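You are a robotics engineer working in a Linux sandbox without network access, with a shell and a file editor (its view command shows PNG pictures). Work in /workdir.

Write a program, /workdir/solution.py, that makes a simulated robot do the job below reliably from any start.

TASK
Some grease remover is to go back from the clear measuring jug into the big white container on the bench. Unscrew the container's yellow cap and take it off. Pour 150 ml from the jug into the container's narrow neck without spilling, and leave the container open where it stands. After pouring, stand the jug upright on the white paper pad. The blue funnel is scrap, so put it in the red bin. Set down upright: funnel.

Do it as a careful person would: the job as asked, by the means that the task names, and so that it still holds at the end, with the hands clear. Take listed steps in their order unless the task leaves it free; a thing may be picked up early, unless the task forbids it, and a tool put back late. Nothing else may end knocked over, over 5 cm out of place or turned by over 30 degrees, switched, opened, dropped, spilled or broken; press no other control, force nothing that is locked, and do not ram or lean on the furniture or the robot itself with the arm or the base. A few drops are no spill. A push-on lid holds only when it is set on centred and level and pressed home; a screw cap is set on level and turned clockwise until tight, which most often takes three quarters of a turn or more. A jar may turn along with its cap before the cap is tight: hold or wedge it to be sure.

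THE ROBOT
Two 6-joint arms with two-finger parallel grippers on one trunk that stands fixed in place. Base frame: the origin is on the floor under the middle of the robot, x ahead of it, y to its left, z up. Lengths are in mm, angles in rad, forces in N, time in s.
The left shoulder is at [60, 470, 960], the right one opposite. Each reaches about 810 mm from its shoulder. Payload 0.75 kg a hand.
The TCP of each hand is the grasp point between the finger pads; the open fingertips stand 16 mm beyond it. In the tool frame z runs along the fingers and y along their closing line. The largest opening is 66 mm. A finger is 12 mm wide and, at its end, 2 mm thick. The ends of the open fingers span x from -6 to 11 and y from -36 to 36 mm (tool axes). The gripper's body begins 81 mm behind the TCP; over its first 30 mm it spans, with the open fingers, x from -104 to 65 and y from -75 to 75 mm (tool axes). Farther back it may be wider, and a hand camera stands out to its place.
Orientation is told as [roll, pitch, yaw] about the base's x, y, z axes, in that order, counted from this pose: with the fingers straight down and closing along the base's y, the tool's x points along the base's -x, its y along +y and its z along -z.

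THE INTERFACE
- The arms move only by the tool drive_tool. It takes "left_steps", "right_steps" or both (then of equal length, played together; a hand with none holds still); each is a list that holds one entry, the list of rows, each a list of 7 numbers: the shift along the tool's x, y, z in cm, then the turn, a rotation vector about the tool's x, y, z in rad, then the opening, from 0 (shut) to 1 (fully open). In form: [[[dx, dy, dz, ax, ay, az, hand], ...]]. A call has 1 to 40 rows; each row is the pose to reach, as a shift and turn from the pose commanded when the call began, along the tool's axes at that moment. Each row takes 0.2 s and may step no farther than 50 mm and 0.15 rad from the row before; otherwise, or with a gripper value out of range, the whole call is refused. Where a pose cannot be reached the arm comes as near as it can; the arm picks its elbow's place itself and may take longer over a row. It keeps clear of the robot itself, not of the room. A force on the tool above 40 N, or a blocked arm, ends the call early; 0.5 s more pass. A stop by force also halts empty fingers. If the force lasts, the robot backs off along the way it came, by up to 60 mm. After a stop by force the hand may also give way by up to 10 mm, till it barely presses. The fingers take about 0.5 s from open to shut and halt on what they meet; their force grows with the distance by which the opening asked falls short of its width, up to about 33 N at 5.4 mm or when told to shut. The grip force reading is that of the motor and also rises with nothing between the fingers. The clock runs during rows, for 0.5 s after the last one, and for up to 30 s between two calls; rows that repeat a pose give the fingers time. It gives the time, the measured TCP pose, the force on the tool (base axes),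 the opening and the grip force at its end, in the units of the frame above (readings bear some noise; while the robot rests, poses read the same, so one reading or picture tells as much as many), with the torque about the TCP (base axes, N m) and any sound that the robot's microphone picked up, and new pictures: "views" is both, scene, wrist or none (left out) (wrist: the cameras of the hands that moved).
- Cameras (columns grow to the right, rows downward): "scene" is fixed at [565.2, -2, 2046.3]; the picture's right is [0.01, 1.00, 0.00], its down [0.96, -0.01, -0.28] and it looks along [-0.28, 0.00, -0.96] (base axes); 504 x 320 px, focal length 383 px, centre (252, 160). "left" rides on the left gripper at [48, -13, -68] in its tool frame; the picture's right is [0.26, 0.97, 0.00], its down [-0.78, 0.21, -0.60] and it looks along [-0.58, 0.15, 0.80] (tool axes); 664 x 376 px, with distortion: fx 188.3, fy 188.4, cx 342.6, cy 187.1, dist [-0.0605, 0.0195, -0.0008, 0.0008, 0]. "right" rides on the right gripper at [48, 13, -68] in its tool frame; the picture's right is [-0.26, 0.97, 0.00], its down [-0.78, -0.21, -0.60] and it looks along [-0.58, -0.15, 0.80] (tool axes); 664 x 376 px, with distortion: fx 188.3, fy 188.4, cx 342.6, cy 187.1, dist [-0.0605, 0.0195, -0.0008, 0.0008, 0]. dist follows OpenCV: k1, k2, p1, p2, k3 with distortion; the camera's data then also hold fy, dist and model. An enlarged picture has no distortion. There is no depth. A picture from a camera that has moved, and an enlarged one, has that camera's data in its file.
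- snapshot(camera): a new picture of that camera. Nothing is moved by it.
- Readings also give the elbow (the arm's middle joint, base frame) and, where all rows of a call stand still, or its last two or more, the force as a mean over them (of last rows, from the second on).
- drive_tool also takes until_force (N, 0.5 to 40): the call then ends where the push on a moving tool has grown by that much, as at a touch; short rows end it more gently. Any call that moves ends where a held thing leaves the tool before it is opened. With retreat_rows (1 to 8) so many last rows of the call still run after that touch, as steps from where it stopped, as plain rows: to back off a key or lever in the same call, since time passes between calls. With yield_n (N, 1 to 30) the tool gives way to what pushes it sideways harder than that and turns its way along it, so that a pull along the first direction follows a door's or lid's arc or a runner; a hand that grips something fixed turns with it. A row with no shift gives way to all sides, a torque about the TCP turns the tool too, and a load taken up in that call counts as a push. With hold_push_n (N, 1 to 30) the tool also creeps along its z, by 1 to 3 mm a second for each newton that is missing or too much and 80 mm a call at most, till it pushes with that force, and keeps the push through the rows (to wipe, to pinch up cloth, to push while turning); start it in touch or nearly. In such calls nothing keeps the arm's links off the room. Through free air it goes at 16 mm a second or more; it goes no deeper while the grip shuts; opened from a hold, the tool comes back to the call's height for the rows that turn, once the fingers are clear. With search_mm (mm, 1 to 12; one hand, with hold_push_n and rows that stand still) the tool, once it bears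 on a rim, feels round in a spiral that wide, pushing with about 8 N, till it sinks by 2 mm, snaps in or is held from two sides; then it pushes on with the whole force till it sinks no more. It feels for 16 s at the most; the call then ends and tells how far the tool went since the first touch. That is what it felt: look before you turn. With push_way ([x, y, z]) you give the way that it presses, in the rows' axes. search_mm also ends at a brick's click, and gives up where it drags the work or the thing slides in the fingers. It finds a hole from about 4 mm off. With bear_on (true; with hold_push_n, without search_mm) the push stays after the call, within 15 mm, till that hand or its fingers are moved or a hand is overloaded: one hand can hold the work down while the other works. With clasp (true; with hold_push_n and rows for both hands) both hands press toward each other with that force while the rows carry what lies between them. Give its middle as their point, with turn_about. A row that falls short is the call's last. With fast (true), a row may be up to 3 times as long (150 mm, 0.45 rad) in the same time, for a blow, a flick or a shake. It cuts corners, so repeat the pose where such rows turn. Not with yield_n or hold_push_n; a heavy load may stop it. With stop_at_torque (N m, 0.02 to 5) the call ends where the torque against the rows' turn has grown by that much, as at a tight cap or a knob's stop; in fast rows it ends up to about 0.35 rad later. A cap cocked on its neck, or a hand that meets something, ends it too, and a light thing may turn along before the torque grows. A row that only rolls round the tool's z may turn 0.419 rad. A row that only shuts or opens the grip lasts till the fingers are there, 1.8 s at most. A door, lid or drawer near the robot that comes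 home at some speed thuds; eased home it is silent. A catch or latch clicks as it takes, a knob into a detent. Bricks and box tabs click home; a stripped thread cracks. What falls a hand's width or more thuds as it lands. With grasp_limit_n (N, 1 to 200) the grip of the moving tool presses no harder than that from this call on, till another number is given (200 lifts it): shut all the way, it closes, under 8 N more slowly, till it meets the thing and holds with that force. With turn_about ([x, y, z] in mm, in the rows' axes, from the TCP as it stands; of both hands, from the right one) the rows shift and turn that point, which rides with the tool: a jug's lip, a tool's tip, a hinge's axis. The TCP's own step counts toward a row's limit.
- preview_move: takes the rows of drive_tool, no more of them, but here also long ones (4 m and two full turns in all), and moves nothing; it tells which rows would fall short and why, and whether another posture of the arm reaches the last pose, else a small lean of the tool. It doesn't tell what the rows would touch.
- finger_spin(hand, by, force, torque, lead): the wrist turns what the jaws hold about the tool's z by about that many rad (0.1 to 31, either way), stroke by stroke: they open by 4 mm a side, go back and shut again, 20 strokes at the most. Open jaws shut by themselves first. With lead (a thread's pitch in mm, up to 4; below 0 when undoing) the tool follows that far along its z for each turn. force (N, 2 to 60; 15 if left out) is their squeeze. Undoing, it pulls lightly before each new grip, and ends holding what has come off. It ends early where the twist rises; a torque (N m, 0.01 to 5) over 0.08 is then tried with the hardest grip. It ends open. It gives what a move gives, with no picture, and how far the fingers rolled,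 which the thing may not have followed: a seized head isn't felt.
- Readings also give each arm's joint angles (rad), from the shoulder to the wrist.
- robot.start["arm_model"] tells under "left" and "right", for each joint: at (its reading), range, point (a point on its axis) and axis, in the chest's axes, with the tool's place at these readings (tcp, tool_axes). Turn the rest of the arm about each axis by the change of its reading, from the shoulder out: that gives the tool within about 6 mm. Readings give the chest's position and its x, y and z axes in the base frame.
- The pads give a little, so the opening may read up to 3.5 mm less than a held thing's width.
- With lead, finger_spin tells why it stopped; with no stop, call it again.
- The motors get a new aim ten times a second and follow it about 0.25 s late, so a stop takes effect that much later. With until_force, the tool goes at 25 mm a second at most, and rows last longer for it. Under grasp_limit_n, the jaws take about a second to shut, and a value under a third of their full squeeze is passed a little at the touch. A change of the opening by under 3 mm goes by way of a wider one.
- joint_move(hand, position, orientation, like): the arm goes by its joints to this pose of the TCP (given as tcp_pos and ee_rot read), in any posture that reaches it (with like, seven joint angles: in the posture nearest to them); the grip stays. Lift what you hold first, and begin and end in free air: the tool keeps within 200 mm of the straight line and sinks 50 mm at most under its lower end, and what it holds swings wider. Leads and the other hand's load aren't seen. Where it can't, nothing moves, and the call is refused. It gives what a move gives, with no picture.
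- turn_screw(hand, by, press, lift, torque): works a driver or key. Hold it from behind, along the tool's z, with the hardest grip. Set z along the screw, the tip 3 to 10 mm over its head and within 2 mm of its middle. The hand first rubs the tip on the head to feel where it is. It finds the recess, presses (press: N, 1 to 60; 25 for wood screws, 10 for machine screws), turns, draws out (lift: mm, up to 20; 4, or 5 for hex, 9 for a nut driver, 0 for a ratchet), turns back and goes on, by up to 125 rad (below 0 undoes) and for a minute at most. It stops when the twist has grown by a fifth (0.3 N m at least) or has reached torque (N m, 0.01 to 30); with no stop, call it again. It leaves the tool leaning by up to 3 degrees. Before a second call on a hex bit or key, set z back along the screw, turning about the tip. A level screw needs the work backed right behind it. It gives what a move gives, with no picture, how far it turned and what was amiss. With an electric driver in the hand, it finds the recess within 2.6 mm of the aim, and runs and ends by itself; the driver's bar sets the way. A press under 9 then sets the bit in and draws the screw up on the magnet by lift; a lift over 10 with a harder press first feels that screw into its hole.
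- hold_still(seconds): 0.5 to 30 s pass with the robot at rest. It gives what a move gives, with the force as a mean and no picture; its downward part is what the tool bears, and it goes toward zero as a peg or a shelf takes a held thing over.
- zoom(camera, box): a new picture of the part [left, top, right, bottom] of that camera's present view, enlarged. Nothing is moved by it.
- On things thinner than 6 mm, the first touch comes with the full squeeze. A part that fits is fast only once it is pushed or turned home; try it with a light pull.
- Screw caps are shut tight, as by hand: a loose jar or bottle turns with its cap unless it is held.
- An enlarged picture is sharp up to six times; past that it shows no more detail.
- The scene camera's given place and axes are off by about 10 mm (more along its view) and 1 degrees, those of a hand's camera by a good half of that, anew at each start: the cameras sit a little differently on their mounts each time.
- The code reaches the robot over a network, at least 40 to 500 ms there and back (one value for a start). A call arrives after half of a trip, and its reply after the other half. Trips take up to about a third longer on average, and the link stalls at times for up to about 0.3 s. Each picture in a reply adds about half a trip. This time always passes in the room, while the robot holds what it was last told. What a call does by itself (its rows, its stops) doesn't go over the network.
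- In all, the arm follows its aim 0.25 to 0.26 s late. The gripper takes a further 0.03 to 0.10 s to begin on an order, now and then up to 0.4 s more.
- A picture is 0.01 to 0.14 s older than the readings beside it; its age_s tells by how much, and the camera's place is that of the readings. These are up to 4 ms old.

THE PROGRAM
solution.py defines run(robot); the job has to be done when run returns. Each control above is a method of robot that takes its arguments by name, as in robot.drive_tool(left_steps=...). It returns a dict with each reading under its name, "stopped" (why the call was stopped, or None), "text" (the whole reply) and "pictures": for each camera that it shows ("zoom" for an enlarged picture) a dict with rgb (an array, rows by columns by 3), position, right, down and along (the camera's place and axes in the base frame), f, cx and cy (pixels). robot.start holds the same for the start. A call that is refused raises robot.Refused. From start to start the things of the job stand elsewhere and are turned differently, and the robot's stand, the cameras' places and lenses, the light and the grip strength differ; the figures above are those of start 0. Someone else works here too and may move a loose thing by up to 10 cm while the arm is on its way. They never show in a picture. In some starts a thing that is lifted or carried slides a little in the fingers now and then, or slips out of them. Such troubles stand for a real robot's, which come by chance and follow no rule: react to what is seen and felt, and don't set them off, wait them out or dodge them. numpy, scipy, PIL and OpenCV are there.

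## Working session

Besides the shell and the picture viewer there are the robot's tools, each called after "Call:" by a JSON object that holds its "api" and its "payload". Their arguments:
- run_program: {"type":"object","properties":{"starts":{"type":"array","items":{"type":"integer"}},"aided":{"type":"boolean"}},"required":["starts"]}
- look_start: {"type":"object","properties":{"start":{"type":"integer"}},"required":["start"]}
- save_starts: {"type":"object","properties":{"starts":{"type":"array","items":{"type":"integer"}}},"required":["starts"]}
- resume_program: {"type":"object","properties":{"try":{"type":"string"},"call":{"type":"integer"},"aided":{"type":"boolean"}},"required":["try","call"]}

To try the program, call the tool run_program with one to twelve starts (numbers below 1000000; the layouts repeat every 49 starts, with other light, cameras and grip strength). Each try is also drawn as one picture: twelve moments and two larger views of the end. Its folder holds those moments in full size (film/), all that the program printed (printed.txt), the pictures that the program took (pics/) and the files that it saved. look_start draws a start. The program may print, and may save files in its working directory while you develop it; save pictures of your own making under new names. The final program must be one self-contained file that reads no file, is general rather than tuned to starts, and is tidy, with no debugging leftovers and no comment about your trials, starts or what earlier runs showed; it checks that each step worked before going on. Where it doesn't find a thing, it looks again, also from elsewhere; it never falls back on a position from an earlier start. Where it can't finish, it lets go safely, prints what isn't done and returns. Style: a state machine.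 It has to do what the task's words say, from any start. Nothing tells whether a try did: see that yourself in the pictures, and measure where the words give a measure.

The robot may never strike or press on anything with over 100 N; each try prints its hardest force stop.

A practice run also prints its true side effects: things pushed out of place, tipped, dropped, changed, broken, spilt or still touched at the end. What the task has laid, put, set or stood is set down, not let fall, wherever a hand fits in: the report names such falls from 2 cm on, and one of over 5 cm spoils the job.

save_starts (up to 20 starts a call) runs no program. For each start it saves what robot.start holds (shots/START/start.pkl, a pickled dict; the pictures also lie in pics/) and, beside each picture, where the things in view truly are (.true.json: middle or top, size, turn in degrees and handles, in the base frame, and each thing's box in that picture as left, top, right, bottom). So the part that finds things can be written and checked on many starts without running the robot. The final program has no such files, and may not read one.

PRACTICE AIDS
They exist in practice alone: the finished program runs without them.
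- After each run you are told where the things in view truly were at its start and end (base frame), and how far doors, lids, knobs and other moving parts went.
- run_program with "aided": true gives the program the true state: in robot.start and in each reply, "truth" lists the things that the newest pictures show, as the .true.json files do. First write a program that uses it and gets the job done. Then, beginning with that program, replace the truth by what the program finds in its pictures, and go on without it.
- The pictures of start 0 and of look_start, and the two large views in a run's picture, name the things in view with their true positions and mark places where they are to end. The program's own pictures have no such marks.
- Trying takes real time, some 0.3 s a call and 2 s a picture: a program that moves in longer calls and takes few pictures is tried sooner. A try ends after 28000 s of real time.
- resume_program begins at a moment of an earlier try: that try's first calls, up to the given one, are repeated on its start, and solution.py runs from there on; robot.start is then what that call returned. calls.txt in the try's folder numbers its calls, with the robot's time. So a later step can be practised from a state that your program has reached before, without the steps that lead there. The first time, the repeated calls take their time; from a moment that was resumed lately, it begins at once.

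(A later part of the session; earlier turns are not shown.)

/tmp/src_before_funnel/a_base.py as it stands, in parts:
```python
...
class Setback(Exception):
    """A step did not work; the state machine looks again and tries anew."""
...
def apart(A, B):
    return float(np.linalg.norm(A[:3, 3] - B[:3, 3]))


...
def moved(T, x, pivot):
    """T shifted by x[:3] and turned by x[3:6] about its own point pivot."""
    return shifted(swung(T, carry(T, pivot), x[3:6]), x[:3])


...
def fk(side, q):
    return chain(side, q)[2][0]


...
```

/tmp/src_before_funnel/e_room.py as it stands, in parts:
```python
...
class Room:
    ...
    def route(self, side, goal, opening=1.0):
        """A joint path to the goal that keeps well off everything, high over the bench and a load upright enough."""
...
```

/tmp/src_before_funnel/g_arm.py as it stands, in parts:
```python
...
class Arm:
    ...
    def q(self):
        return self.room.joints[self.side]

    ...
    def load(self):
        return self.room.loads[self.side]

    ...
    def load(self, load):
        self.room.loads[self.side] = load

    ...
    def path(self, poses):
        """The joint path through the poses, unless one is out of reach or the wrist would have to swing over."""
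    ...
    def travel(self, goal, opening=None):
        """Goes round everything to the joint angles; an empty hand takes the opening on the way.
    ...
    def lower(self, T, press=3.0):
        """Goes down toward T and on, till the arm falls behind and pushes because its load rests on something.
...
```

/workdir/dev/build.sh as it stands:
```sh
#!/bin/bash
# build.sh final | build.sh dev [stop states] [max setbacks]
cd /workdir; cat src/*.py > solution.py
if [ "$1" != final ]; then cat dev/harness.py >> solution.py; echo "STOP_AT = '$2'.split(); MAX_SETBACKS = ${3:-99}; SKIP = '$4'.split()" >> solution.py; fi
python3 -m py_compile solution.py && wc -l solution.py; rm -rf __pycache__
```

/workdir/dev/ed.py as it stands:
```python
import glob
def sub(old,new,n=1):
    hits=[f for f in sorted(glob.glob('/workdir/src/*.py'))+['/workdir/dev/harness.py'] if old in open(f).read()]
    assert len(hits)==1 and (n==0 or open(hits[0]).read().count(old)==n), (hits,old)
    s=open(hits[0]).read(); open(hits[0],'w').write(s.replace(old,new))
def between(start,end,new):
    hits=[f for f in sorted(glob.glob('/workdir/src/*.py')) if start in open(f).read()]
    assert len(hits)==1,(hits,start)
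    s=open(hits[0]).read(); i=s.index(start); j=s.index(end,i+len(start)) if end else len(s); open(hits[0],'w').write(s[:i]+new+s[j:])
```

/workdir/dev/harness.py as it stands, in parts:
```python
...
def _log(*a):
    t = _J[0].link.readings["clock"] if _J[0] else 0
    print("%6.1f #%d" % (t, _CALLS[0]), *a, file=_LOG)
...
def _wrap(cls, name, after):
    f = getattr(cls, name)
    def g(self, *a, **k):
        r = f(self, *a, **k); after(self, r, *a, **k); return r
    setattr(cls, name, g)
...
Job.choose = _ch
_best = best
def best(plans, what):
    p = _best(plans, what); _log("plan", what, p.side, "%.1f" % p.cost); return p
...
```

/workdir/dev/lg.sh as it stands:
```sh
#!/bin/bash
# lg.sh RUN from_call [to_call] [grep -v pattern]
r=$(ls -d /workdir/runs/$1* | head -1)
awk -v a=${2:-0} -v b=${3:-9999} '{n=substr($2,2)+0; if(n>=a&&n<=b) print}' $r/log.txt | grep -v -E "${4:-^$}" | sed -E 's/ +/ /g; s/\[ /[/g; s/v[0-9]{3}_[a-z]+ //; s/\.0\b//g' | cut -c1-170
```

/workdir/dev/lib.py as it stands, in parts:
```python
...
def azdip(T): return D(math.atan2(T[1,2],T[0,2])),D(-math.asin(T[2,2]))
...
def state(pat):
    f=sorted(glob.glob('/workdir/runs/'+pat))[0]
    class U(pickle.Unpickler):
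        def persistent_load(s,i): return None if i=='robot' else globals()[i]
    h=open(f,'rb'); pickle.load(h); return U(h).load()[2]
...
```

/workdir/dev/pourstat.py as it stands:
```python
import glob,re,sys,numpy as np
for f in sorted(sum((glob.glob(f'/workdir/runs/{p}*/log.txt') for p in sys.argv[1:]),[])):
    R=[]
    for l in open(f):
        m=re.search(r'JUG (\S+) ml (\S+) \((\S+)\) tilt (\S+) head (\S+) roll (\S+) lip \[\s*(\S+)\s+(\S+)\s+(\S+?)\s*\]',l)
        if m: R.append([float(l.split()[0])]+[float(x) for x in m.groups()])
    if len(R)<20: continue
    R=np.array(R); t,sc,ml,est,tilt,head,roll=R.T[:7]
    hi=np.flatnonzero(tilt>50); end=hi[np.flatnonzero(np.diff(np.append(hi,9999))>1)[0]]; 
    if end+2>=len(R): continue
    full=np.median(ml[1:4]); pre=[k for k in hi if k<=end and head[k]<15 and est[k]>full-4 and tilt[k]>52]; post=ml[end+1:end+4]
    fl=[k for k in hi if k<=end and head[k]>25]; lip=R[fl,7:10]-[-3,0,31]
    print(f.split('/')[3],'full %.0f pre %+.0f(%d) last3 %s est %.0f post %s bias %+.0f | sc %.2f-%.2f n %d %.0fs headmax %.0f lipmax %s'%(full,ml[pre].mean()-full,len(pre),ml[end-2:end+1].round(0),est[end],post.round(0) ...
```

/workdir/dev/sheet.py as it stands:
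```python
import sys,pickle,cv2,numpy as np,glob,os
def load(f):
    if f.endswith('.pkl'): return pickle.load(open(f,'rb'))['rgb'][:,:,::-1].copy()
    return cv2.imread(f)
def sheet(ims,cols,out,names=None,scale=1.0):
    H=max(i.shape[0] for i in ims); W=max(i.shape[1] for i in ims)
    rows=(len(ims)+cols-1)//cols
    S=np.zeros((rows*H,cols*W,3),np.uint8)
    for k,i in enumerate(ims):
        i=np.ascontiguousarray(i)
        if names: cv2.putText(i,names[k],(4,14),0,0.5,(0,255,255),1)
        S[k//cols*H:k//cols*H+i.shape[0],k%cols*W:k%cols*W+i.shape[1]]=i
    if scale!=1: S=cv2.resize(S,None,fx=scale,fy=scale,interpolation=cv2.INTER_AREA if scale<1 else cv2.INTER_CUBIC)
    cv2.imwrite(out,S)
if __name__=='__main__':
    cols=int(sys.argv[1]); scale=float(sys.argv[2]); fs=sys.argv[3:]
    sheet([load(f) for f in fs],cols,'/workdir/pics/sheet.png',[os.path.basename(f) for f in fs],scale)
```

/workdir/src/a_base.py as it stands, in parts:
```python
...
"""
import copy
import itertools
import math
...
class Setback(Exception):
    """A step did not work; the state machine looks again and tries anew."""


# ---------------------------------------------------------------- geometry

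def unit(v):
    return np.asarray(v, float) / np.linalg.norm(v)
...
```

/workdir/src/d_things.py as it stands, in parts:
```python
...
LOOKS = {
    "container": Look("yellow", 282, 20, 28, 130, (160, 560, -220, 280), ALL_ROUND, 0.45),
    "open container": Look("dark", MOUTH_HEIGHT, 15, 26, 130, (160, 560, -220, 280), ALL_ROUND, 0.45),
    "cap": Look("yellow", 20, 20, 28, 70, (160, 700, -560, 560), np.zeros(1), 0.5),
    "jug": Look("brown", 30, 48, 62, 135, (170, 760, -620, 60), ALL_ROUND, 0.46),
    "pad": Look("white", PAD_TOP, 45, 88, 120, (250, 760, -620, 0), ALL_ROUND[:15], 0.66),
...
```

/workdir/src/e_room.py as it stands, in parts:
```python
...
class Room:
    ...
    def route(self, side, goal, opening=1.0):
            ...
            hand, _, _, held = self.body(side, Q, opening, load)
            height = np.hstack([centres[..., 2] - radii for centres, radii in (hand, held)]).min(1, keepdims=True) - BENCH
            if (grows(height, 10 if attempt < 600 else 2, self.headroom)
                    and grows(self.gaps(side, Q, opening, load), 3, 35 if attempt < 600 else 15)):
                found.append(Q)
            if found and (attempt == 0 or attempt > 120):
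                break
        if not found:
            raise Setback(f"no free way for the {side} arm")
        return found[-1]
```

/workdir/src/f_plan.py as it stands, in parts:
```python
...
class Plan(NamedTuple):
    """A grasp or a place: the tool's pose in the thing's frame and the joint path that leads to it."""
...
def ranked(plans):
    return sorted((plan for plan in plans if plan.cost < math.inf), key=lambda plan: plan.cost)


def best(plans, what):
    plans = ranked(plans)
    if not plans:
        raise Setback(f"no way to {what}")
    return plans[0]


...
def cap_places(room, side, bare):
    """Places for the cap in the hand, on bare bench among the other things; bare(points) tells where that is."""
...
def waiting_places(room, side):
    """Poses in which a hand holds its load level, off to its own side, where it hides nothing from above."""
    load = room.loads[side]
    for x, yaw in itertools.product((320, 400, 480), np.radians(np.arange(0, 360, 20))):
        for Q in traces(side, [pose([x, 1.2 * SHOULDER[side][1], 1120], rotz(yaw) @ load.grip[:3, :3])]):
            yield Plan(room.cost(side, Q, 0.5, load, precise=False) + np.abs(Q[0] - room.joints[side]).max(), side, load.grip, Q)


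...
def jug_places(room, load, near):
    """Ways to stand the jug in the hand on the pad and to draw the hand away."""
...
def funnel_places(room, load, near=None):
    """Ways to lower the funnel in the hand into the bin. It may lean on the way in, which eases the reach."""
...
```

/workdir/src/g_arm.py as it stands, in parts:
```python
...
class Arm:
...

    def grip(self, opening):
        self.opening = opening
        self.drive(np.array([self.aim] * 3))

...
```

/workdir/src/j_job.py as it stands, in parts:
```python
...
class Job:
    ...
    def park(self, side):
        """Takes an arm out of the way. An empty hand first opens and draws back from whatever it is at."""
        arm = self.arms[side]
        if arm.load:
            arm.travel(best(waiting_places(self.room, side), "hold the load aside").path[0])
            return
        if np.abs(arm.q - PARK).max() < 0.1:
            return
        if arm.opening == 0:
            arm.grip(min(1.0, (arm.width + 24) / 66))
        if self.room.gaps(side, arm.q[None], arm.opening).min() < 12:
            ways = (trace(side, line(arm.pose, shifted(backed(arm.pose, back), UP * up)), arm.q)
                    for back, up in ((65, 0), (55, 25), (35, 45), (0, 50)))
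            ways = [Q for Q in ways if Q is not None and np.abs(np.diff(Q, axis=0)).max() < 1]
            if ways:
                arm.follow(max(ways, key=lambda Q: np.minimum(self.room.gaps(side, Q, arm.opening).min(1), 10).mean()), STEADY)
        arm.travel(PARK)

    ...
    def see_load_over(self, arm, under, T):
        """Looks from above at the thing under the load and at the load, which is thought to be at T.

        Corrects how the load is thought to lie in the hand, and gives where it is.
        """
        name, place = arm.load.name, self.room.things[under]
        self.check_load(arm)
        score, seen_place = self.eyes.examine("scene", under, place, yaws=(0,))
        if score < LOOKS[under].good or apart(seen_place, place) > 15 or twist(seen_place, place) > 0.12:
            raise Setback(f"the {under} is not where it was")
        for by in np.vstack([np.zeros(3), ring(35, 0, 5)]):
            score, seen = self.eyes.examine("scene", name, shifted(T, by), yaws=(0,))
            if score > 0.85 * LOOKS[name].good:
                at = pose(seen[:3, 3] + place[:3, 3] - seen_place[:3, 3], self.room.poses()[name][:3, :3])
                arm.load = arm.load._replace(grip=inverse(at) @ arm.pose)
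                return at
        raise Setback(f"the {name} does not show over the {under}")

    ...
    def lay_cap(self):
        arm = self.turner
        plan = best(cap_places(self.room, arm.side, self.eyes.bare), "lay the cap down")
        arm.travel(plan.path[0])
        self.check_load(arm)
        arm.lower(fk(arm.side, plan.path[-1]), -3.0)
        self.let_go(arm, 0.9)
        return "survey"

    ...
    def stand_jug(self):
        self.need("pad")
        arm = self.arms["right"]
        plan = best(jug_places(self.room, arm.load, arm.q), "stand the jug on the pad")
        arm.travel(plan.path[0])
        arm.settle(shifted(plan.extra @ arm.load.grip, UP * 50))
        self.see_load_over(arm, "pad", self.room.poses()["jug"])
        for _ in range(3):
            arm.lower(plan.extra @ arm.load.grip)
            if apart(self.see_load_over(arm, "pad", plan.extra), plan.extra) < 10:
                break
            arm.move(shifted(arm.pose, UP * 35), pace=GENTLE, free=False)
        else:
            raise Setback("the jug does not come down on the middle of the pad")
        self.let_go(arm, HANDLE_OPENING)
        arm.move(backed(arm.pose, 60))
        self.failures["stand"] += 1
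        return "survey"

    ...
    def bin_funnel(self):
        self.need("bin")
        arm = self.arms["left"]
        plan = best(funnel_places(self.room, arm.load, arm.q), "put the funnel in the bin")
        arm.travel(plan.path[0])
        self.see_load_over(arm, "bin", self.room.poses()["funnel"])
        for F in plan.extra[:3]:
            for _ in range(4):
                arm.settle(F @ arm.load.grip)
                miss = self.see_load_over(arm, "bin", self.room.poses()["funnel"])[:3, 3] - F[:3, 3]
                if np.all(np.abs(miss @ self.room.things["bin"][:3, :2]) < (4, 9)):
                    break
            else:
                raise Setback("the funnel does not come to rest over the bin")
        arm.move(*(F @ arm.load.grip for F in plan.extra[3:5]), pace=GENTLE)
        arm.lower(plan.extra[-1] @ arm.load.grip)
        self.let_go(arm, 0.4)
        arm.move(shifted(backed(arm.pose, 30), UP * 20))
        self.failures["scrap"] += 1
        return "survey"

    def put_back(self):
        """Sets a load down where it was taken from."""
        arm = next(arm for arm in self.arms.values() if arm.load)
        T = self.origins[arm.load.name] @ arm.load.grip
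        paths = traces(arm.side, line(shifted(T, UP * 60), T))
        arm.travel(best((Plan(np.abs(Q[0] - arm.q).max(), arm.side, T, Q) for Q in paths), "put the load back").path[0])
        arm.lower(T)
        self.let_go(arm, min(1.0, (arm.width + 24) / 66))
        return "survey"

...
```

```bash
cd /workdir; dev/lg.sh 039_start37 245 285 "examine scene (cont|open|fun|bin|cap)"; echo; dev/lg.sh 039_start54 215 262 "examine scene (cont|open|fun|bin|cap)"
```

```text
 388.5 #245 JUG 0.75 ml 156.7 (161.2) tilt 67.67 head 45 roll 2.5 lip [-2.6 2.4 34.5] jug=[479, -39, 1156] y-42 t68
 389.6 #246 mv right [487. -35. 1240.] err [-0.4 0.5 0.7] 0.9deg w 6.2 F [2.3, 4, -5.5] bend 1.14
 389.6 #247 JUG 0.78 ml 151.7 (156.7) tilt 69.76 head 69 roll 2.1 lip [-5.7 2.9 32.3] jug=[480, -40, 1158] y-41 t69
 390.8 #248 mv right [488. -35. 1241.] err [0.3 -0.2 0.9] 0.5deg w 6.2 F [2.3, 1.4, -5.8] bend 1.14
 390.8 #249 JUG 0.76 ml 143.2 (151.7) tilt 68.63 head 49 roll 2.8 lip [-3.1 1.5 35.6] jug=[479, -38, 1159] y-42 t68
 392.6 #250 mv right [495. -43. 1227.] err [-0.1 -2. -1.9] 0.5deg w 6.2 F [-8.7, -13.4, -7.3] bend 1.12
 393.8 #251 grip right [495. -43. 1228.] err [0. -2.3 -1.1] 0.5deg w 6.2 F [-5.9, -10, -5] bend 1.12
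 398.2 #252 mv right [585. -118. 1156.] err [3.8 -4.4 -2. ] 1.2deg w 6.2 F [-18, -7, -7.3] bend 1.12
 399.2 #253 mv right [579. -109. 1157.] err [-1.9 4.3 -0.9] 0.8deg w 6.2 F [-2.2, -1.4, -1.2] bend 1.12
 399.2 #254 JUG 0.86 ml 149.9 (144.4) tilt 23.43 head -793 roll -0.2 lip [-59.1 -6.8 71. ] jug=[529, -81, 1110] y-41 t24
 400.7 #255 mv right [574. -111. 1147.] err [1.5 0.2 -5.3] 0.6deg w 6.2 F [19.6, 10.8, 1] bend 1.17
 400.7 #256 JUG 0.85 ml 154.8 (144.4) tilt 24.28 head -781 roll -0.7 lip [-57.1 -0.7 58.6] jug=[524, -84, 1099] y-40 t24
 402 #257 mv right [573. -113. 1150.] err [0.2 -1. -1.8] 0.4deg w 6.2 F [20.1, 8.8, -1.1] bend 1.19
 402 #258 JUG 0.84 ml 154.6 (144.4) tilt 24.15 head -783 roll 0.2 lip [-56.7 -0.6 62.9] jug=[523, -85, 1103] y-41 t24
 407.9 #259 mv left [248. 627. 1157.] err [0.3 -1.1 2. ] 0.4deg w 44.8 F [9.3, 5.8, 7.2] bend 1.50
 407.9 #259 STATE choose cpu 136 real 2015
 407.9 #259 STATE stand_jug cpu 136 real 2015
 407.9 #259 plan stand the jug on the pad right 0.1
 412.6 #260 mv right [629. -351. 975.] err [2.1 -2.9 3.8] 0.3deg w 6.2 F [2.1, 0.8, 4] bend 1.70
 413.6 #261 mv right [627. -346. 950.] err [-0.5 2.7 -0.8] 0.4deg w 6.2 F [2.9, -0.2, 3.1] bend 1.73
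 414.4 #262 mv right [627. -348. 951.] err [0. 0.5 -0.3] 0.3deg w 6.2 F [2.2, -0.4, 1.7] bend 1.73
 414.4 #263 examine scene pad (604 -253 800 y101 t0) -> 0.62 (605 -253 800 y101 t0) pad=[606, -252, 804] y-79 t0
 414.4 #263 SETBACK the pad is not where it was
 414.4 #263 STATE survey cpu 137 real 2027
 414.4 #263 plan hold the load aside right 1.3
 419.1 #264 mv right [479. -565. 1126.] err [-0.7 -1.1 6.4] 0.9deg w 6.2 F [1.8, 4.3, -6.1] bend 1.99
 419.1 #268 examine scene pad (604 -253 800 y101 t0) -> 1.00 (604 -253 800 y101 t0) pad=[606, -252, 804] y-79 t0
 419.1 #271 STATE choose cpu 142 real 2059
 419.1 #271 STATE stand_jug cpu 142 real 2059
 419.1 #271 plan stand the jug on the pad right 0.6
 428.2 #272 mv right [592. -350. 968.] err [-1.1 0.4 -2.7] 0.4deg w 6.2 F [-12.2, -7.2, 0.9] bend 1.77
 429.4 #273 mv right [591. -350. 950.] err [-1.6 0. -0.5] 0.3deg w 6.2 F [2.8, 0.9, 3.6] bend 1.79
 429.4 #274 examine scene pad (604 -253 800 y101 t0) -> 0.78 (604 -253 800 y101 t0) pad=[606, -252, 804] y-79 t0
 429.4 #275 examine scene jug (603 -253 858 y-100 t0.1) -> 0.64 (602 -273 858 y-103 t0.1) jug=[598, -287, 926] y-102 t2
 432.6 #276 mv right [594. -330. 940.] err [-0.2 0.3 -0.9] 0.4deg w 6.2 F [-11.4, -6.6, 1.8] bend 1.75
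 433.5 #277 mv right [596. -329. 933.] err [1.8 1.9 2.3] 0.4deg w 6.2 F [-0.4, -0.1, 3.2] bend 1.75
 434.3 #278 mv right [596. -328. 930.] err [2.2 2.6 3.2] 0.8deg w 6.2 F [3.2, 1.4, 3.3] bend 1.75
 435.1 #279 mv right [595. -329. 924.] err [1. 2.1 1.2] 0.9deg w 6.2 F [3.5, 2.1, 3] bend 1.76
 435.9 #280 mv right [595. -329. 921.] err [1. 1.5 1.8] 0.6deg w 6.2 F [3.7, 0.6, 3.9] bend 1.76
 436.6 #281 mv right [595. -329. 915.] err [0.2 1.2 0.4] 0.5deg w 6.2 F [3.4, 0.9, 3.2] bend 1.76
 437.4 #282 mv right [595. -329. 912.] err [0.3 1.5 0.7] 0.6deg w 6.2 F [3.2, 1.7, 2.4] bend 1.76
 438.2 #283 mv right [594. -330. 908.] err [-0.1 1. 0.7] 0.5deg w 6.2 F [3.5, 1.1, 2.7] bend 1.76
 438.9 #284 mv right [594. -330. 906.] err [0.1 0.9 2.6] 0.9deg w 6.2 F [-2.6, -0.9, 6.4] bend 1.76
 439.7 #285 mv right [595. -329. 904.] err [0.5 1.4 5.4] 1.2deg w 6.2 F [0.9, 0.9, 6.3] bend 1.76

 321.1 #215 examine scene pad (481 -391 800 y17 t0) -> 0.93 (481 -391 800 y17 t0) pad=[481, -392, 804] y17 t0
 321.1 #216 examine scene jug (481 -391 809 y-100 t0) -> 0.43 (480 -373 809 y-96 t0) jug=[479, -397, 885] y-92 t7
 325.1 #217 mv right [479. -509. 912.] err [-2. -1.7 -2.7] 0.6deg w 8.6 F [11.5, -0.1, -17.1] bend 2.36
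 326.2 #218 mv right [486. -522. 922.] err [0.4 1.6 0.2] 0.5deg w 8.6 F [-0.9, 1.2, -18] bend 2.32
 327.4 #219 mv right [488. -523. 915.] err [1.8 0.6 3.3] 0.5deg w 8.6 F [-5, 1.5, 5.4] bend 2.31
 328.1 #220 mv right [488. -523. 911.] err [1.9 0.4 3.9] 0.5deg w 8.6 F [-7.1, 1.9, 4.5] bend 2.31
 328.9 #221 mv right [488. -523. 906.] err [2. 0.3 3. ] 0.5deg w 8.6 F [-3, 0.7, 6.1] bend 2.31
 329.7 #222 mv right [488. -526. 902.] err [2. -2.1 2.8] 0.5deg w 8.6 F [-3.7, 2, 5.6] bend 2.31
 330.5 #223 mv right [488. -526. 899.] err [2. -2.5 3.1] 0.5deg w 8.6 F [-1.4, 1.8, 6.8] bend 2.31
 331.2 #224 mv right [488. -527. 895.] err [1.9 -3.2 3.2] 0.5deg w 8.6 F [-1.2, 2, 6.3] bend 2.31
 332 #225 mv right [488. -526. 890.] err [1.6 -2.9 2.1] 0.4deg w 8.6 F [-2.6, 0.5, 6.5] bend 2.31
 332.8 #226 mv right [488. -526. 886.] err [1.5 -2.8 2.7] 0.4deg w 8.6 F [-4.5, 1.2, 6.2] bend 2.31
 333.6 #227 mv right [488. -526. 882.] err [1.9 -2.8 2.7] 0.4deg w 8.6 F [-8.4, 1.4, 7.9] bend 2.31
 334.3 #228 mv right [489. -527. 881.] err [2.7 -3.4 5.7] 0.9deg w 8.6 F [-9.6, 1.1, 10.2] bend 2.31
 335.2 #229 mv right [490. -528. 880.] err [4.5 -4.4 8.2] 1.6deg w 8.6 F [-8.9, 1, 12.2] bend 2.30
 335.9 #230 mv right [491. -529. 879.] err [4.9 -5.9 5.3] 1.7deg w 8.6 F [-5.5, 0.2, -5] bend 2.30
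 335.9 #231 examine scene pad (481 -391 800 y17 t0) -> 1.00 (481 -391 800 y17 t0) pad=[481, -392, 804] y17 t0
 335.9 #232 examine scene jug (481 -391 809 y-100 t0) -> 0.47 (487 -402 809 y-104 t0) jug=[485, -418, 885] y-89 t8
 340.1 #233 mv right [491. -529. 913.] err [0.6 -0.2 -0.9] 0.7deg w 8.5 F [-1.4, 1.5, -17.2] bend 2.30
 341.1 #234 mv right [488. -516. 920.] err [0.5 0.4 -0.5] 0.5deg w 8.5 F [12.2, -4.1, -16.6] bend 2.32
 342.3 #235 mv right [486. -517. 912.] err [-1.3 -0.5 1.3] 0.4deg w 8.5 F [1.9, 0.7, 5.3] bend 2.32
 343.1 #236 mv right [486. -517. 908.] err [-1. -0.3 1.5] 0.4deg w 8.5 F [2.4, -0.1, 6.8] bend 2.32
 343.8 #237 mv right [486. -519. 905.] err [-1.3 -2.2 2.1] 0.3deg w 8.5 F [1.9, 2, 6.1] bend 2.32
 344.7 #238 mv right [486. -520. 901.] err [-1.4 -3.4 1.8] 0.4deg w 8.5 F [0.4, -1.3, 5.7] bend 2.32
 345.5 #239 mv right [486. -520. 897.] err [-1.2 -3.4 1.8] 0.6deg w 8.5 F [2.2, 0.1, 6.5] bend 2.32
 346.2 #240 mv right [486. -520. 892.] err [-1.2 -3.2 1. ] 0.5deg w 8.5 F [2, -1, 6.9] bend 2.32
 347 #241 mv right [486. -520. 888.] err [-1.4 -3.2 1.3] 0.5deg w 8.5 F [0, 0.8, 6.3] bend 2.32
 347.8 #242 mv right [486. -520. 885.] err [-1.5 -3. 2. ] 0.5deg w 8.5 F [0.9, 0, 6.4] bend 2.32
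 348.5 #243 mv right [486. -520. 882.] err [-1.5 -3.2 3.5] 0.6deg w 8.5 F [-5.7, 2.2, 8.6] bend 2.32
 349.3 #244 mv right [487. -521. 881.] err [-0.4 -4.4 5.9] 1.2deg w 8.4 F [-8.3, 0.9, 11.3] bend 2.32
 350.1 #245 mv right [487. -521. 881.] err [0.2 -4.6 4.5] 1.3deg w 8.4 F [-6.7, -0.7, -2.2] bend 2.32
 350.1 #246 examine scene pad (481 -391 800 y17 t0) -> 1.00 (481 -391 800 y17 t0) pad=[481, -392, 804] y17 t0
 350.1 #247 examine scene jug (481 -391 809 y-100 t0) -> 0.48 (484 -405 809 y-102 t0) jug=[482, -411, 885] y-91 t7
 354.1 #248 mv right [486. -522. 915.] err [-1.7 -1. -0.4] 0.6deg w 8.4 F [5.6, 0.5, -17.5] bend 2.32
 354.1 #248 SETBACK the jug does not come down on the middle of the pad
 354.1 #248 STATE survey cpu 75 real 1838
 354.1 #248 plan hold the load aside right 1.4
 358.3 #249 mv right [400. -559. 1123.] err [-0.3 5.3 2.9] 1.6deg w 8.4 F [2.2, -6.7, -8.8] bend 2.19
 358.3 #253 examine scene pad (481 -391 800 y17 t0) -> 1.00 (481 -391 800 y17 t0) pad=[481, -392, 804] y17 t0
 358.3 #256 STATE choose cpu 80 real 1867
 358.3 #256 STATE stand_jug cpu 80 real 1867
 358.3 #256 plan stand the jug on the pad right 0.6
 369.6 #257 mv right [578. -465. 950.] err [4.1 -5.2 -1.7] 1.5deg w 8.5 F [-13.5, 5.9, 0.2] bend 1.63
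 370.6 #258 mv right [572. -455. 931.] err [-1.3 4.1 -1. ] 0.3deg w 8.5 F [2, -0.2, 2.6] bend 1.66
 371.3 #259 mv right [575. -458. 930.] err [-0.3 0.3 -1.4] 0.4deg w 8.5 F [1.2, -1.5, 2.5] bend 1.66
 371.3 #260 examine scene pad (481 -391 800 y17 t0) -> 0.99 (481 -391 800 y17 t0) pad=[481, -392, 804] y17 t0
 371.3 #261 examine scene jug (483 -387 857 y-51 t0.2) -> 0.48 (482 -365 857 y-42 t0.2) jug=[490, -379, 921] y-41 t8
 374.9 #262 mv right [575. -485. 923.] err [0.6 -3. 1.3] 0.8deg w 8.5 F [-13.5, 6.7, 2.1] bend 1.62
```

```bash
cd /workdir; dev/lg.sh 039_start31 205 250 "examine scene (cont|open|pad|jug|cap)"; python3 dev/pourstat.py 039 | cut -c1-200
```

```text
 355.8 #205 grip right [471. -498. 902.] err [0.2 -0.5 3.4] 1.3deg w 33.1 F [-1.1, -0.4, -1.9] bend 2.36
 357.3 #206 mv right [416. -510. 916.] err [2.8 0.2 1.6] 0.8deg w 33.1 F [9.2, -2.3, -10.2] bend 2.53
 357.3 #206 STATE survey cpu 80 real 1757
 366.5 #208 mv right [242. -628. 1157.] err [-5.6 0.1 2.5] 0.7deg w 33.1 F [6.1, -6.1, 9.6] bend 1.51
 366.5 #214 examine scene funnel (381 357 800 y-142 t0) -> 0.91 (381 357 800 y-142 t0) funnel=[373, 352, 862] y-142 t0
 366.5 #215 examine scene bin (461 10 800 y0 t0) -> 0.72 (461 10 800 y0 t0) bin=[461, 10, 804] y0 tNone
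 366.5 #216 STATE choose cpu 89 real 1816
 366.5 #216 STATE take_funnel cpu 89 real 1816
 366.5 #216 plan take the funnel left 7.1
 389.8 #217 mv left [376. 301. 963.] err [0.9 -4.9 -5.8] 0.9deg w 40.1 F [-3.1, 2.8, 2.7] bend 1.47
 389.8 #218 refine left funnel 0.62 d [0.79 -3.03 0.34] (382 353 800 y-142 t0.7) funnel=[373, 352, 862] y-142 t0
 392 #219 mv left [377. 308. 961.] err [0.5 0.9 -5.4] 0.9deg w 40.1 F [10.3, -10.7, -1.7] bend 1.49
 393.1 #220 mv left [379. 327. 945.] err [-0.1 1. 2.2] 0.8deg w 40.1 F [11.5, -12, -1.1] bend 1.56
 393.1 #221 refine left funnel 0.67 d [0.3 -0.86 0.58] (382 352 801 y-142 t0.9) funnel=[373, 352, 862] y-142 t0
 395 #222 mv left [381. 355. 911.] err [-0.8 1. 1.7] 0.6deg w 40.1 F [3.8, -3.9, 2.9] bend 1.69
 396.4 #223 grip left [381. 356. 910.] err [-0.7 2.1 1.4] 0.5deg w 13.7 F [4.6, -4.8, 3.6] bend 1.69
 398.1 #224 mv left [380. 356. 948.] err [-2.4 1.8 -1.2] 0.6deg w 13.7 F [-0.4, 0.8, -8.4] bend 1.64
 398.1 #224 STATE choose cpu 99 real 1857
 398.1 #224 STATE bin_funnel cpu 99 real 1857
 398.1 #224 plan put the funnel in the bin left 6.5
 398.1 #224 SETBACK no free way for the left arm
 398.1 #224 STATE survey cpu 100 real 1859
 398.1 #224 plan hold the load aside left 1
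 403.3 #225 mv left [320. 564. 1126.] err [-0.1 -0.1 6.1] 1.2deg w 13.7 F [3.9, -2.6, -2.5] bend 1.69
 403.3 #231 examine scene bin (461 10 800 y0 t0) -> 0.72 (461 10 800 y0 t0) bin=[461, 10, 804] y0 tNone
 403.3 #232 STATE choose cpu 108 real 1898
 403.3 #232 STATE bin_funnel cpu 108 real 1898
 403.3 #232 plan put the funnel in the bin left 7.7
 403.3 #232 SETBACK no free way for the left arm
 403.3 #232 STATE survey cpu 109 real 1899
 403.3 #232 plan hold the load aside left 0.7
 415.5 #233 mv left [479. 564. 1117.] err [-1.1 0.2 -3.3] 0.8deg w 13.7 F [-13.4, -1.4, -6.8] bend 1.30
 415.5 #239 examine scene bin (461 10 800 y0 t0) -> 0.71 (461 10 800 y0 t0) bin=[461, 10, 804] y0 tNone
 415.5 #240 STATE choose cpu 116 real 1932
 415.5 #240 STATE bin_funnel cpu 116 real 1932
 415.5 #240 plan put the funnel in the bin left 10.2
 436.6 #242 mv left [458. 81. 1071.] err [-3.2 -1.9 -5.2] 0.9deg w 13.7 F [-16.2, 8.4, -5.2] bend 1.19
 436.6 #243 examine scene bin (461 10 800 y0 t0) -> 0.65 (462 10 800 y-1 t0) bin=[461, 10, 804] y0 tNone bin=[461, 10, 862] y0 t0
 436.6 #244 examine scene funnel (457 45 969 y43 t19.3) -> 0.69 (470 45 969 y48 t19.3) funnel=[477, 71, 1023] y42 t20
 439.1 #245 mv left [450. 82. 1070.] err [1.1 -1.6 -6.5] 0.7deg w 13.7 F [18.1, -7.4, 0.8] bend 1.23
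 440 #246 mv left [448. 83. 1075.] err [-0.7 -0.5 -1.4] 0.2deg w 13.7 F [15.5, -9.4, 0] bend 1.24
 440 #247 examine scene bin (461 10 800 y0 t0) -> 0.65 (462 10 800 y-1 t0) bin=[461, 10, 804] y0 tNone bin=[461, 10, 862] y0 t0
 440 #248 examine scene funnel (460 46 974 y43 t20) -> 0.63 (461 47 974 y47 t20) funnel=[467, 74, 1027] y43 t21
 442.5 #249 mv left [450. 79. 1054.] err [-0.1 2.7 3.8] 0.7deg w 13.7 F [-9.4, 7.1, -1.5] bend 1.25
 443.3 #250 mv left [451. 75. 1053.] err [0.7 -0.9 3. ] 0.8deg w 13.7 F [-14.4, 8.5, -4.1] bend 1.24
039_start31 full 308 pre -8(4) last3 [172. 160. 156.] est 160 post [163. 163. 157.] bias -5 | sc 0.72-0.79 n 15 21s headmax 81 lipmax [3. 3. 4.]
039_start33 full 305 pre -11(7) last3 [160. 157. 147.] est 157 post [154. 159. 151.] bias -2 | sc 0.55-0.67 n 16 25s headmax 87 lipmax [ 5.  4. 12.]
039_start34 full 310 pre -12(5) last3 [161. 164. 152.] est 164 post [155. 157. 157.] bias +1 | sc 0.69-0.74 n 14 25s headmax 80 lipmax [5. 4. 5.]
039_start35 full 303 pre -6(5) last3 [161. 153. 147.] est 153 post [147. 152. 152.] bias -2 | sc 0.66-0.73 n 14 29s headmax 76 lipmax [2. 3. 3.]
039_start36 full 308 pre -10(4) last3 [171. 161. 152.] est 161 post [156. 156. 155.] bias +0 | sc 0.69-0.77 n 14 22s headmax 77 lipmax [4. 3. 4.]
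039_start37 full 309 pre -11(4) last3 [177. 165. 157.] est 165 post [160. 169. 168.] bias -7 | sc 0.65-0.75 n 17 20s headmax 79 lipmax [2. 3. 4.]
039_start38 full 308 pre -9(6) last3 [157. 153. 147.] est 153 post [160. 153. 155.] bias -5 | sc 0.68-0.77 n 20 24s headmax 93 lipmax [4. 3. 3.]
039_start49 full 306 pre -14(5) last3 [170. 168. 147.] est 168 post [155. 158. 157.] bias +1 | sc 0.55-0.65 n 13 30s headmax 84 lipmax [2. 5. 8.]
039_start50 full 303 pre -5(4) last3 [173. 155. 149.] est 155 post [153. 151. 151.] bias +1 | sc 0.63-0.72 n 19 23s headmax 90 lipmax [5. 2. 2.]
039_start51 full 305 pre -5(4) last3 [164. 153. 147.] est 153 post [141. 154. 156.] bias -4 | sc 0.60-0.69 n 18 24s headmax 83 lipmax [3. 6. 4.]
039_start54 full 306 pre -4(5) last3 [156. 158. 149.] est 158 post [152. 151. 156.] bias +1 | sc 0.64-0.71 n 23 27s headmax 86 lipmax [2. 1. 2.]
039_start56 full 308 pre -7(5) last3 [163. 157. 148.] est 157 post [145. 146. 148.] bias +7 | sc 0.73-0.78 n 13 29s headmax 88 lipmax [3. 3. 8.]
```

```bash
cd /workdir; cat > /tmp/t.py <<'EOF'
exec(open('/workdir/dev/lib.py').read())
j=state('039_start31/state_224_bin_funnel*'); r=j.room; ld=r.loads['left']; q=r.joints['left']; print(q.round(2), azdip(fk('left',q)))
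for p in ranked(funnel_places(r,ld,q))[:10]:
    t=time.time()
    try: n=len(r.route('left',p.path[0],.2))
    except Setback: n=-1
    print('%.1f'%p.cost,p.path[0].round(2),azdip(fk('left',p.path[0])),n,'%.1fs'%(time.time()-t))
EOF
python3 /tmp/t.py
```

```text
[ 0.66  0.21  1.84 -0.56  1.5  -0.87] (83, 51)
6.5 [0.52 0.38 1.33 1.05 1.05 1.72] (-90, 30) 39 0.5s
6.6 [ 0.52  0.38  1.33 -2.1  -1.05 -1.42] (-90, 30) 26 0.9s
6.7 [0.49 0.35 1.38 1.06 1.07 1.69] (-90, 30) 35 0.6s
6.9 [ 0.49  0.35  1.38 -2.08 -1.07 -1.46] (-90, 30) 27 1.1s
8.8 [0.59 0.45 1.11 0.7  1.17 2.02] (-90, 44) -1 0.8s
8.9 [ 0.59  0.45  1.11 -2.44 -1.17 -1.13] (-90, 44) 30 0.5s
9.8 [0.56 0.41 1.27 1.03 1.03 1.76] (-90, 30) -1 0.9s
9.9 [ 0.56  0.41  1.27 -2.11 -1.03 -1.38] (-90, 30) 28 0.8s
10.5 [0.62 0.49 1.05 0.69 1.17 2.06] (-90, 44) -1 0.9s
10.6 [ 0.62  0.49  1.05 -2.45 -1.17 -1.09] (-90, 44) 30 0.2s
```

```bash
cd /workdir; cat > /tmp/e.py <<'EOF'
exec(open('/workdir/dev/ed.py').read())
sub('''looks again and tries anew."""
''','''looks again and tries anew."""


class NoWay(Setback):
    """No free way leads to a pose; nothing has moved."""
''')
sub('raise Setback(f"no free way for the {side} arm")','raise NoWay(f"no free way for the {side} arm")')
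sub('''    def grip(self, opening):
''','''    def set_out(self, plans, what):
        """Travels to the beginning of the best plan to which a free way leads, and gives that plan."""
        for plan in ranked(plans)[:6]:
            with contextlib.suppress(NoWay):
                self.travel(plan.path[0])
                return plan
        raise Setback(f"no way to {what}")

    def grip(self, opening):
''')
sub('import copy\n','import contextlib\nimport copy\n')
sub('arm.travel(best(waiting_places(self.room, side), "hold the load aside").path[0])','arm.set_out(waiting_places(self.room, side), "hold the load aside")')
sub('''        plan = best(cap_places(self.room, arm.side, self.eyes.bare), "lay the cap down")
        arm.travel(plan.path[0])
''','''        plan = arm.set_out(cap_places(self.room, arm.side, self.eyes.bare), "lay the cap down")
''')
sub('''        plan = best(jug_places(self.room, arm.load, arm.q), "stand the jug on the pad")
        arm.travel(plan.path[0])
''','''        plan = arm.set_out(jug_places(self.room, arm.load, arm.q), "stand the jug on the pad")
''')
sub('''        plan = best(funnel_places(self.room, arm.load, arm.q), "put the funnel in the bin")
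        arm.travel(plan.path[0])
''','''        plan = arm.set_out(funnel_places(self.room, arm.load, arm.q), "put the funnel in the bin")
''')
sub('arm.travel(best((Plan(np.abs(Q[0] - arm.q).max(), arm.side, T, Q) for Q in paths), "put the load back").path[0])',
    'arm.set_out((Plan(np.abs(Q[0] - arm.q).max(), arm.side, T, Q) for Q in paths), "put the load back")')
sub('if score < LOOKS[under].good or apart','if score < 0.85 * LOOKS[under].good or apart')
sub('''        for _ in range(3):
            arm.lower(plan.extra @ arm.load.grip)
            if apart(self.see_load_over(arm, "pad", plan.extra), plan.extra) < 10:''','''        for allowed in (9, 12, 15):
            arm.lower(plan.extra @ arm.load.grip)
            if apart(self.see_load_over(arm, "pad", plan.extra), plan.extra) < allowed:''')
sub('''_best = best
''','''_wrap(Arm, "set_out", lambda s, r, plans, what: _log("plan", what, r.side, "%.1f" % r.cost))
_best = best
''')
EOF
python3 /tmp/e.py; dev/build.sh dev "" 99 ""; (python3 dev/tplan.py jug "range(0,20)" > /tmp/p1.txt &  python3 dev/tplan.py jug "range(20,39)" > /tmp/p2.txt; wait); cat /tmp/p1.txt /tmp/p2.txt | cut -c1-160
```

```text
2064 solution.py
 0 yaw  -72 direct 8.8 (grasp 3.9) | cost 8.8 dip 18 psi 140 pour 4.4 bend 1.15 q4 0.18 place -70 0.0 routes [31, 22, 18, 12] 1.5s
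 1 yaw   91 direct - (grasp inf) turn -91 cost 6.5 dip 90 | cost 5.9 dip 10 psi 130 pour 2.9 bend 1.40 q4 0.18 place -60 0.1 routes [35, 22, 15, 15] 1.7s
 2 yaw  -90 direct 6.9 (grasp 4.0) | cost 6.9 dip 18 psi 150 pour 2.7 bend 1.20 q4 0.17 place -80 0.0 routes [35, 21, 23, 17] 1.1s
 3 yaw   81 direct - (grasp inf) turn -81 cost 7.1 dip 65 | cost 8.3 dip 10 psi 150 pour 5.2 bend 1.10 q4 0.16 place -70 0.2 routes [37, 22, 14, 16] 1.5s
 4 yaw  -90 direct 8.7 (grasp 4.5) | cost 8.7 dip 18 psi 150 pour 4.1 bend 1.10 q4 0.21 place -60 0.0 routes [37, 20, 23, 13] 1.6s
 5 yaw  -84 direct 11.4 (grasp 2.7) | cost 11.4 dip 18 psi 140 pour 7.3 bend 1.05 q4 0.23 place -90 0.1 routes [32, 20, 23, 20] 1.2s
 6 yaw    7 direct 3.6 (grasp 2.8) | cost 3.6 dip 10 psi 160 pour 0.5 bend 1.40 q4 0.33 place -80 0.2 routes [37, 24, 14, 22] 2.0s
 7 yaw -108 direct 7.9 (grasp 4.9) | cost 7.9 dip 18 psi 150 pour 2.7 bend 1.20 q4 0.17 place -130 0.4 routes [38, 21, 22, 24] 1.4s
 8 yaw  -90 direct - (grasp inf) turn 46 cost 6.0 dip 90 | cost 6.0 dip 10 psi 120 pour 3.1 bend 1.36 q4 0.46 place -90 0.1 routes [31, 22, 14, 21] 1.9s
 9 yaw   21 direct 5.8 (grasp 3.0) | cost 5.8 dip 10 psi 130 pour 2.7 bend 1.41 q4 0.19 place -120 0.2 routes [20, 22, 16, 19] 1.3s
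10 yaw   20 direct 7.7 (grasp 3.0) | cost 7.7 dip 18 psi 140 pour 3.5 bend 1.29 q4 0.16 place -80 0.0 routes [19, 22, 15, 15] 1.7s
11 yaw  -48 direct 9.2 (grasp 3.0) | cost 9.2 dip 10 psi 130 pour 5.9 bend 1.12 q4 0.17 place -70 0.3 routes [32, 20, 16, 15] 1.0s
12 yaw  -85 direct - (grasp inf) turn 41 cost 5.9 dip 90 | cost 6.6 dip 10 psi 150 pour 3.6 bend 1.19 q4 0.12 place -70 0.2 routes [30, 22, 16, 14] 1.7s
13 yaw -100 direct - (grasp inf) turn 78 cost 6.4 dip 90 | cost 4.0 dip 10 psi 160 pour 1.1 bend 1.32 q4 0.23 place -80 0.1 routes [32, 21, 17, 20] 1.6s
14 yaw  147 direct - (grasp inf) turn 103 cost 6.5 dip 90 | cost 6.1 dip 10 psi 130 pour 3.1 bend 1.40 q4 0.17 place -130 0.2 routes [34, 22, 16, 20] 2.1s
15 yaw   98 direct - (grasp inf) turn 152 cost 7.0 dip 90 | cost 8.9 dip 18 psi 140 pour 4.8 bend 1.18 q4 0.18 place -80 0.0 routes [34, 22, 21, 16] 1.4s
16 yaw    0 direct 3.4 (grasp 2.8) | cost 3.4 dip 10 psi 160 pour 0.5 bend 1.29 q4 0.36 place -90 0.1 routes [35, 23, 15, 20] 1.4s
17 yaw  -90 direct 8.0 (grasp 2.7) | cost 8.0 dip 18 psi 140 pour 4.0 bend 1.18 q4 0.18 place -100 0.0 routes [33, 22, 21, 22] 1.7s
18 yaw   -2 direct 6.5 (grasp 2.8) | cost 6.5 dip 10 psi 120 pour 3.6 bend 1.38 q4 0.39 place -80 0.1 routes [38, 22, 16, 18] 1.6s
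19 yaw  -94 direct 8.6 (grasp 5.3) | cost 8.6 dip 10 psi 120 pour 3.2 bend 1.35 q4 0.44 place -80 0.1 routes [34, 22, 15, 12] 1.3s
20 yaw  -90 direct 6.5 (grasp 4.2) | cost 6.5 dip 18 psi 150 pour 2.3 bend 1.27 q4 0.16 place -90 0.0 routes [36, 20, 23, 21] 1.4s
21 yaw  126 direct - (grasp inf) turn -126 cost 7.4 dip 65 | cost 8.2 dip 10 psi 130 pour 5.2 bend 1.08 q4 0.33 place -80 0.1 routes [37, 21, 13, 22] 1.7s
22 yaw   85 direct - (grasp inf) turn -107 cost 6.7 dip 90 | cost 6.9 dip 10 psi 120 pour 3.9 bend 1.32 q4 0.39 place -80 0.2 routes [34, 23, 14, 20] 2.2s
23 yaw  108 direct - (grasp inf) turn -130 cost 7.4 dip 65 | cost 6.8 dip 10 psi 130 pour 3.9 bend 1.17 q4 0.23 place -70 0.2 routes [35, 20, 14, 21] 2.0s
24 yaw  -90 direct 6.9 (grasp 4.5) | cost 6.9 dip 18 psi 150 pour 2.3 bend 1.25 q4 0.16 place -70 0.1 routes [37, 20, 23, 16] 1.6s
25 yaw  -90 direct 7.4 (grasp 2.8) | cost 7.4 dip 10 psi 130 pour 4.5 bend 1.22 q4 0.15 place -100 0.1 routes [34, 20, 14, 17] 2.0s
26 yaw  -50 direct 23.5 (grasp 3.0) | cost 23.5 dip 10 psi 140 pour 15.5 bend 0.92 q4 0.12 place -80 0.0 routes [16, 21, 15, 16] 1.2s
27 yaw  -85 direct - (grasp inf) turn 63 cost 6.2 dip 90 | cost 4.2 dip 10 psi 160 pour 1.3 bend 1.28 q4 0.22 place -90 0.1 routes [32, 21, 16, 24] 1.8s
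28 yaw  166 direct - (grasp inf) turn 150 cost 6.9 dip 90 | cost 6.2 dip 10 psi 120 pour 3.2 bend 1.43 q4 0.39 place -70 0.2 routes [31, 23, 14, 17] 1.9s
29 yaw  -85 direct 9.2 (grasp 6.6) turn 63 cost 6.2 dip 90 | cost 5.4 dip 10 psi 130 pour 2.5 bend 1.34 q4 0.21 place -80 0.1 routes [32, 22, 14, 19] 2.9s
30 yaw -179 direct - (grasp inf) turn 135 cost 6.7 dip 90 | cost 7.5 dip 18 psi 140 pour 3.5 bend 1.28 q4 0.16 place -90 0.0 routes [30, 23, 18, 16] 2.2s
31 yaw -170 direct - (grasp inf) turn 126 cost 6.9 dip 90 | cost 6.2 dip 10 psi 120 pour 3.2 bend 1.36 q4 0.44 place -80 0.1 routes [32, 22, 14, 19] 2.2s
32 yaw  143 direct - (grasp inf) turn 173 cost 7.1 dip 90 | cost 4.0 dip 10 psi 160 pour 1.1 bend 1.22 q4 0.33 place -80 0.2 routes [30, 23, 16, 16] 2.4s
33 yaw   88 direct - (grasp inf) turn -88 cost 7.0 dip 65 | cost 6.1 dip 10 psi 130 pour 3.0 bend 1.40 q4 0.18 place -80 0.1 routes [17, 22, 14, 13] 2.1s
34 yaw   13 direct 14.8 (grasp 3.0) | cost 14.8 dip 10 psi 140 pour 11.8 bend 1.04 q4 0.09 place -100 0.1 routes [20, 21, 15, 20] 1.1s
35 yaw  103 direct - (grasp inf) turn -103 cost 6.7 dip 90 | cost 6.5 dip 10 psi 150 pour 3.4 bend 1.26 q4 0.09 place -70 0.2 routes [36, 21, 15, 15] 1.9s
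36 yaw  -82 direct - (grasp inf) turn 60 cost 6.2 dip 90 | cost 6.1 dip 10 psi 120 pour 3.2 bend 1.36 q4 0.45 place -80 0.1 routes [32, 22, 16, 19] 1.7s
37 yaw  157 direct - (grasp inf) turn 93 cost 6.4 dip 90 | cost 10.2 dip 18 psi 140 pour 6.1 bend 1.10 q4 0.21 place -80 0.1 routes [33, 21, 21, 14] 1.7s
38 yaw   -9 direct 6.3 (grasp 2.8) | cost 6.3 dip 10 psi 150 pour 3.4 bend 1.22 q4 0.11 place -100 0.1 routes [35, 22, 14, 23] 1.8s
```

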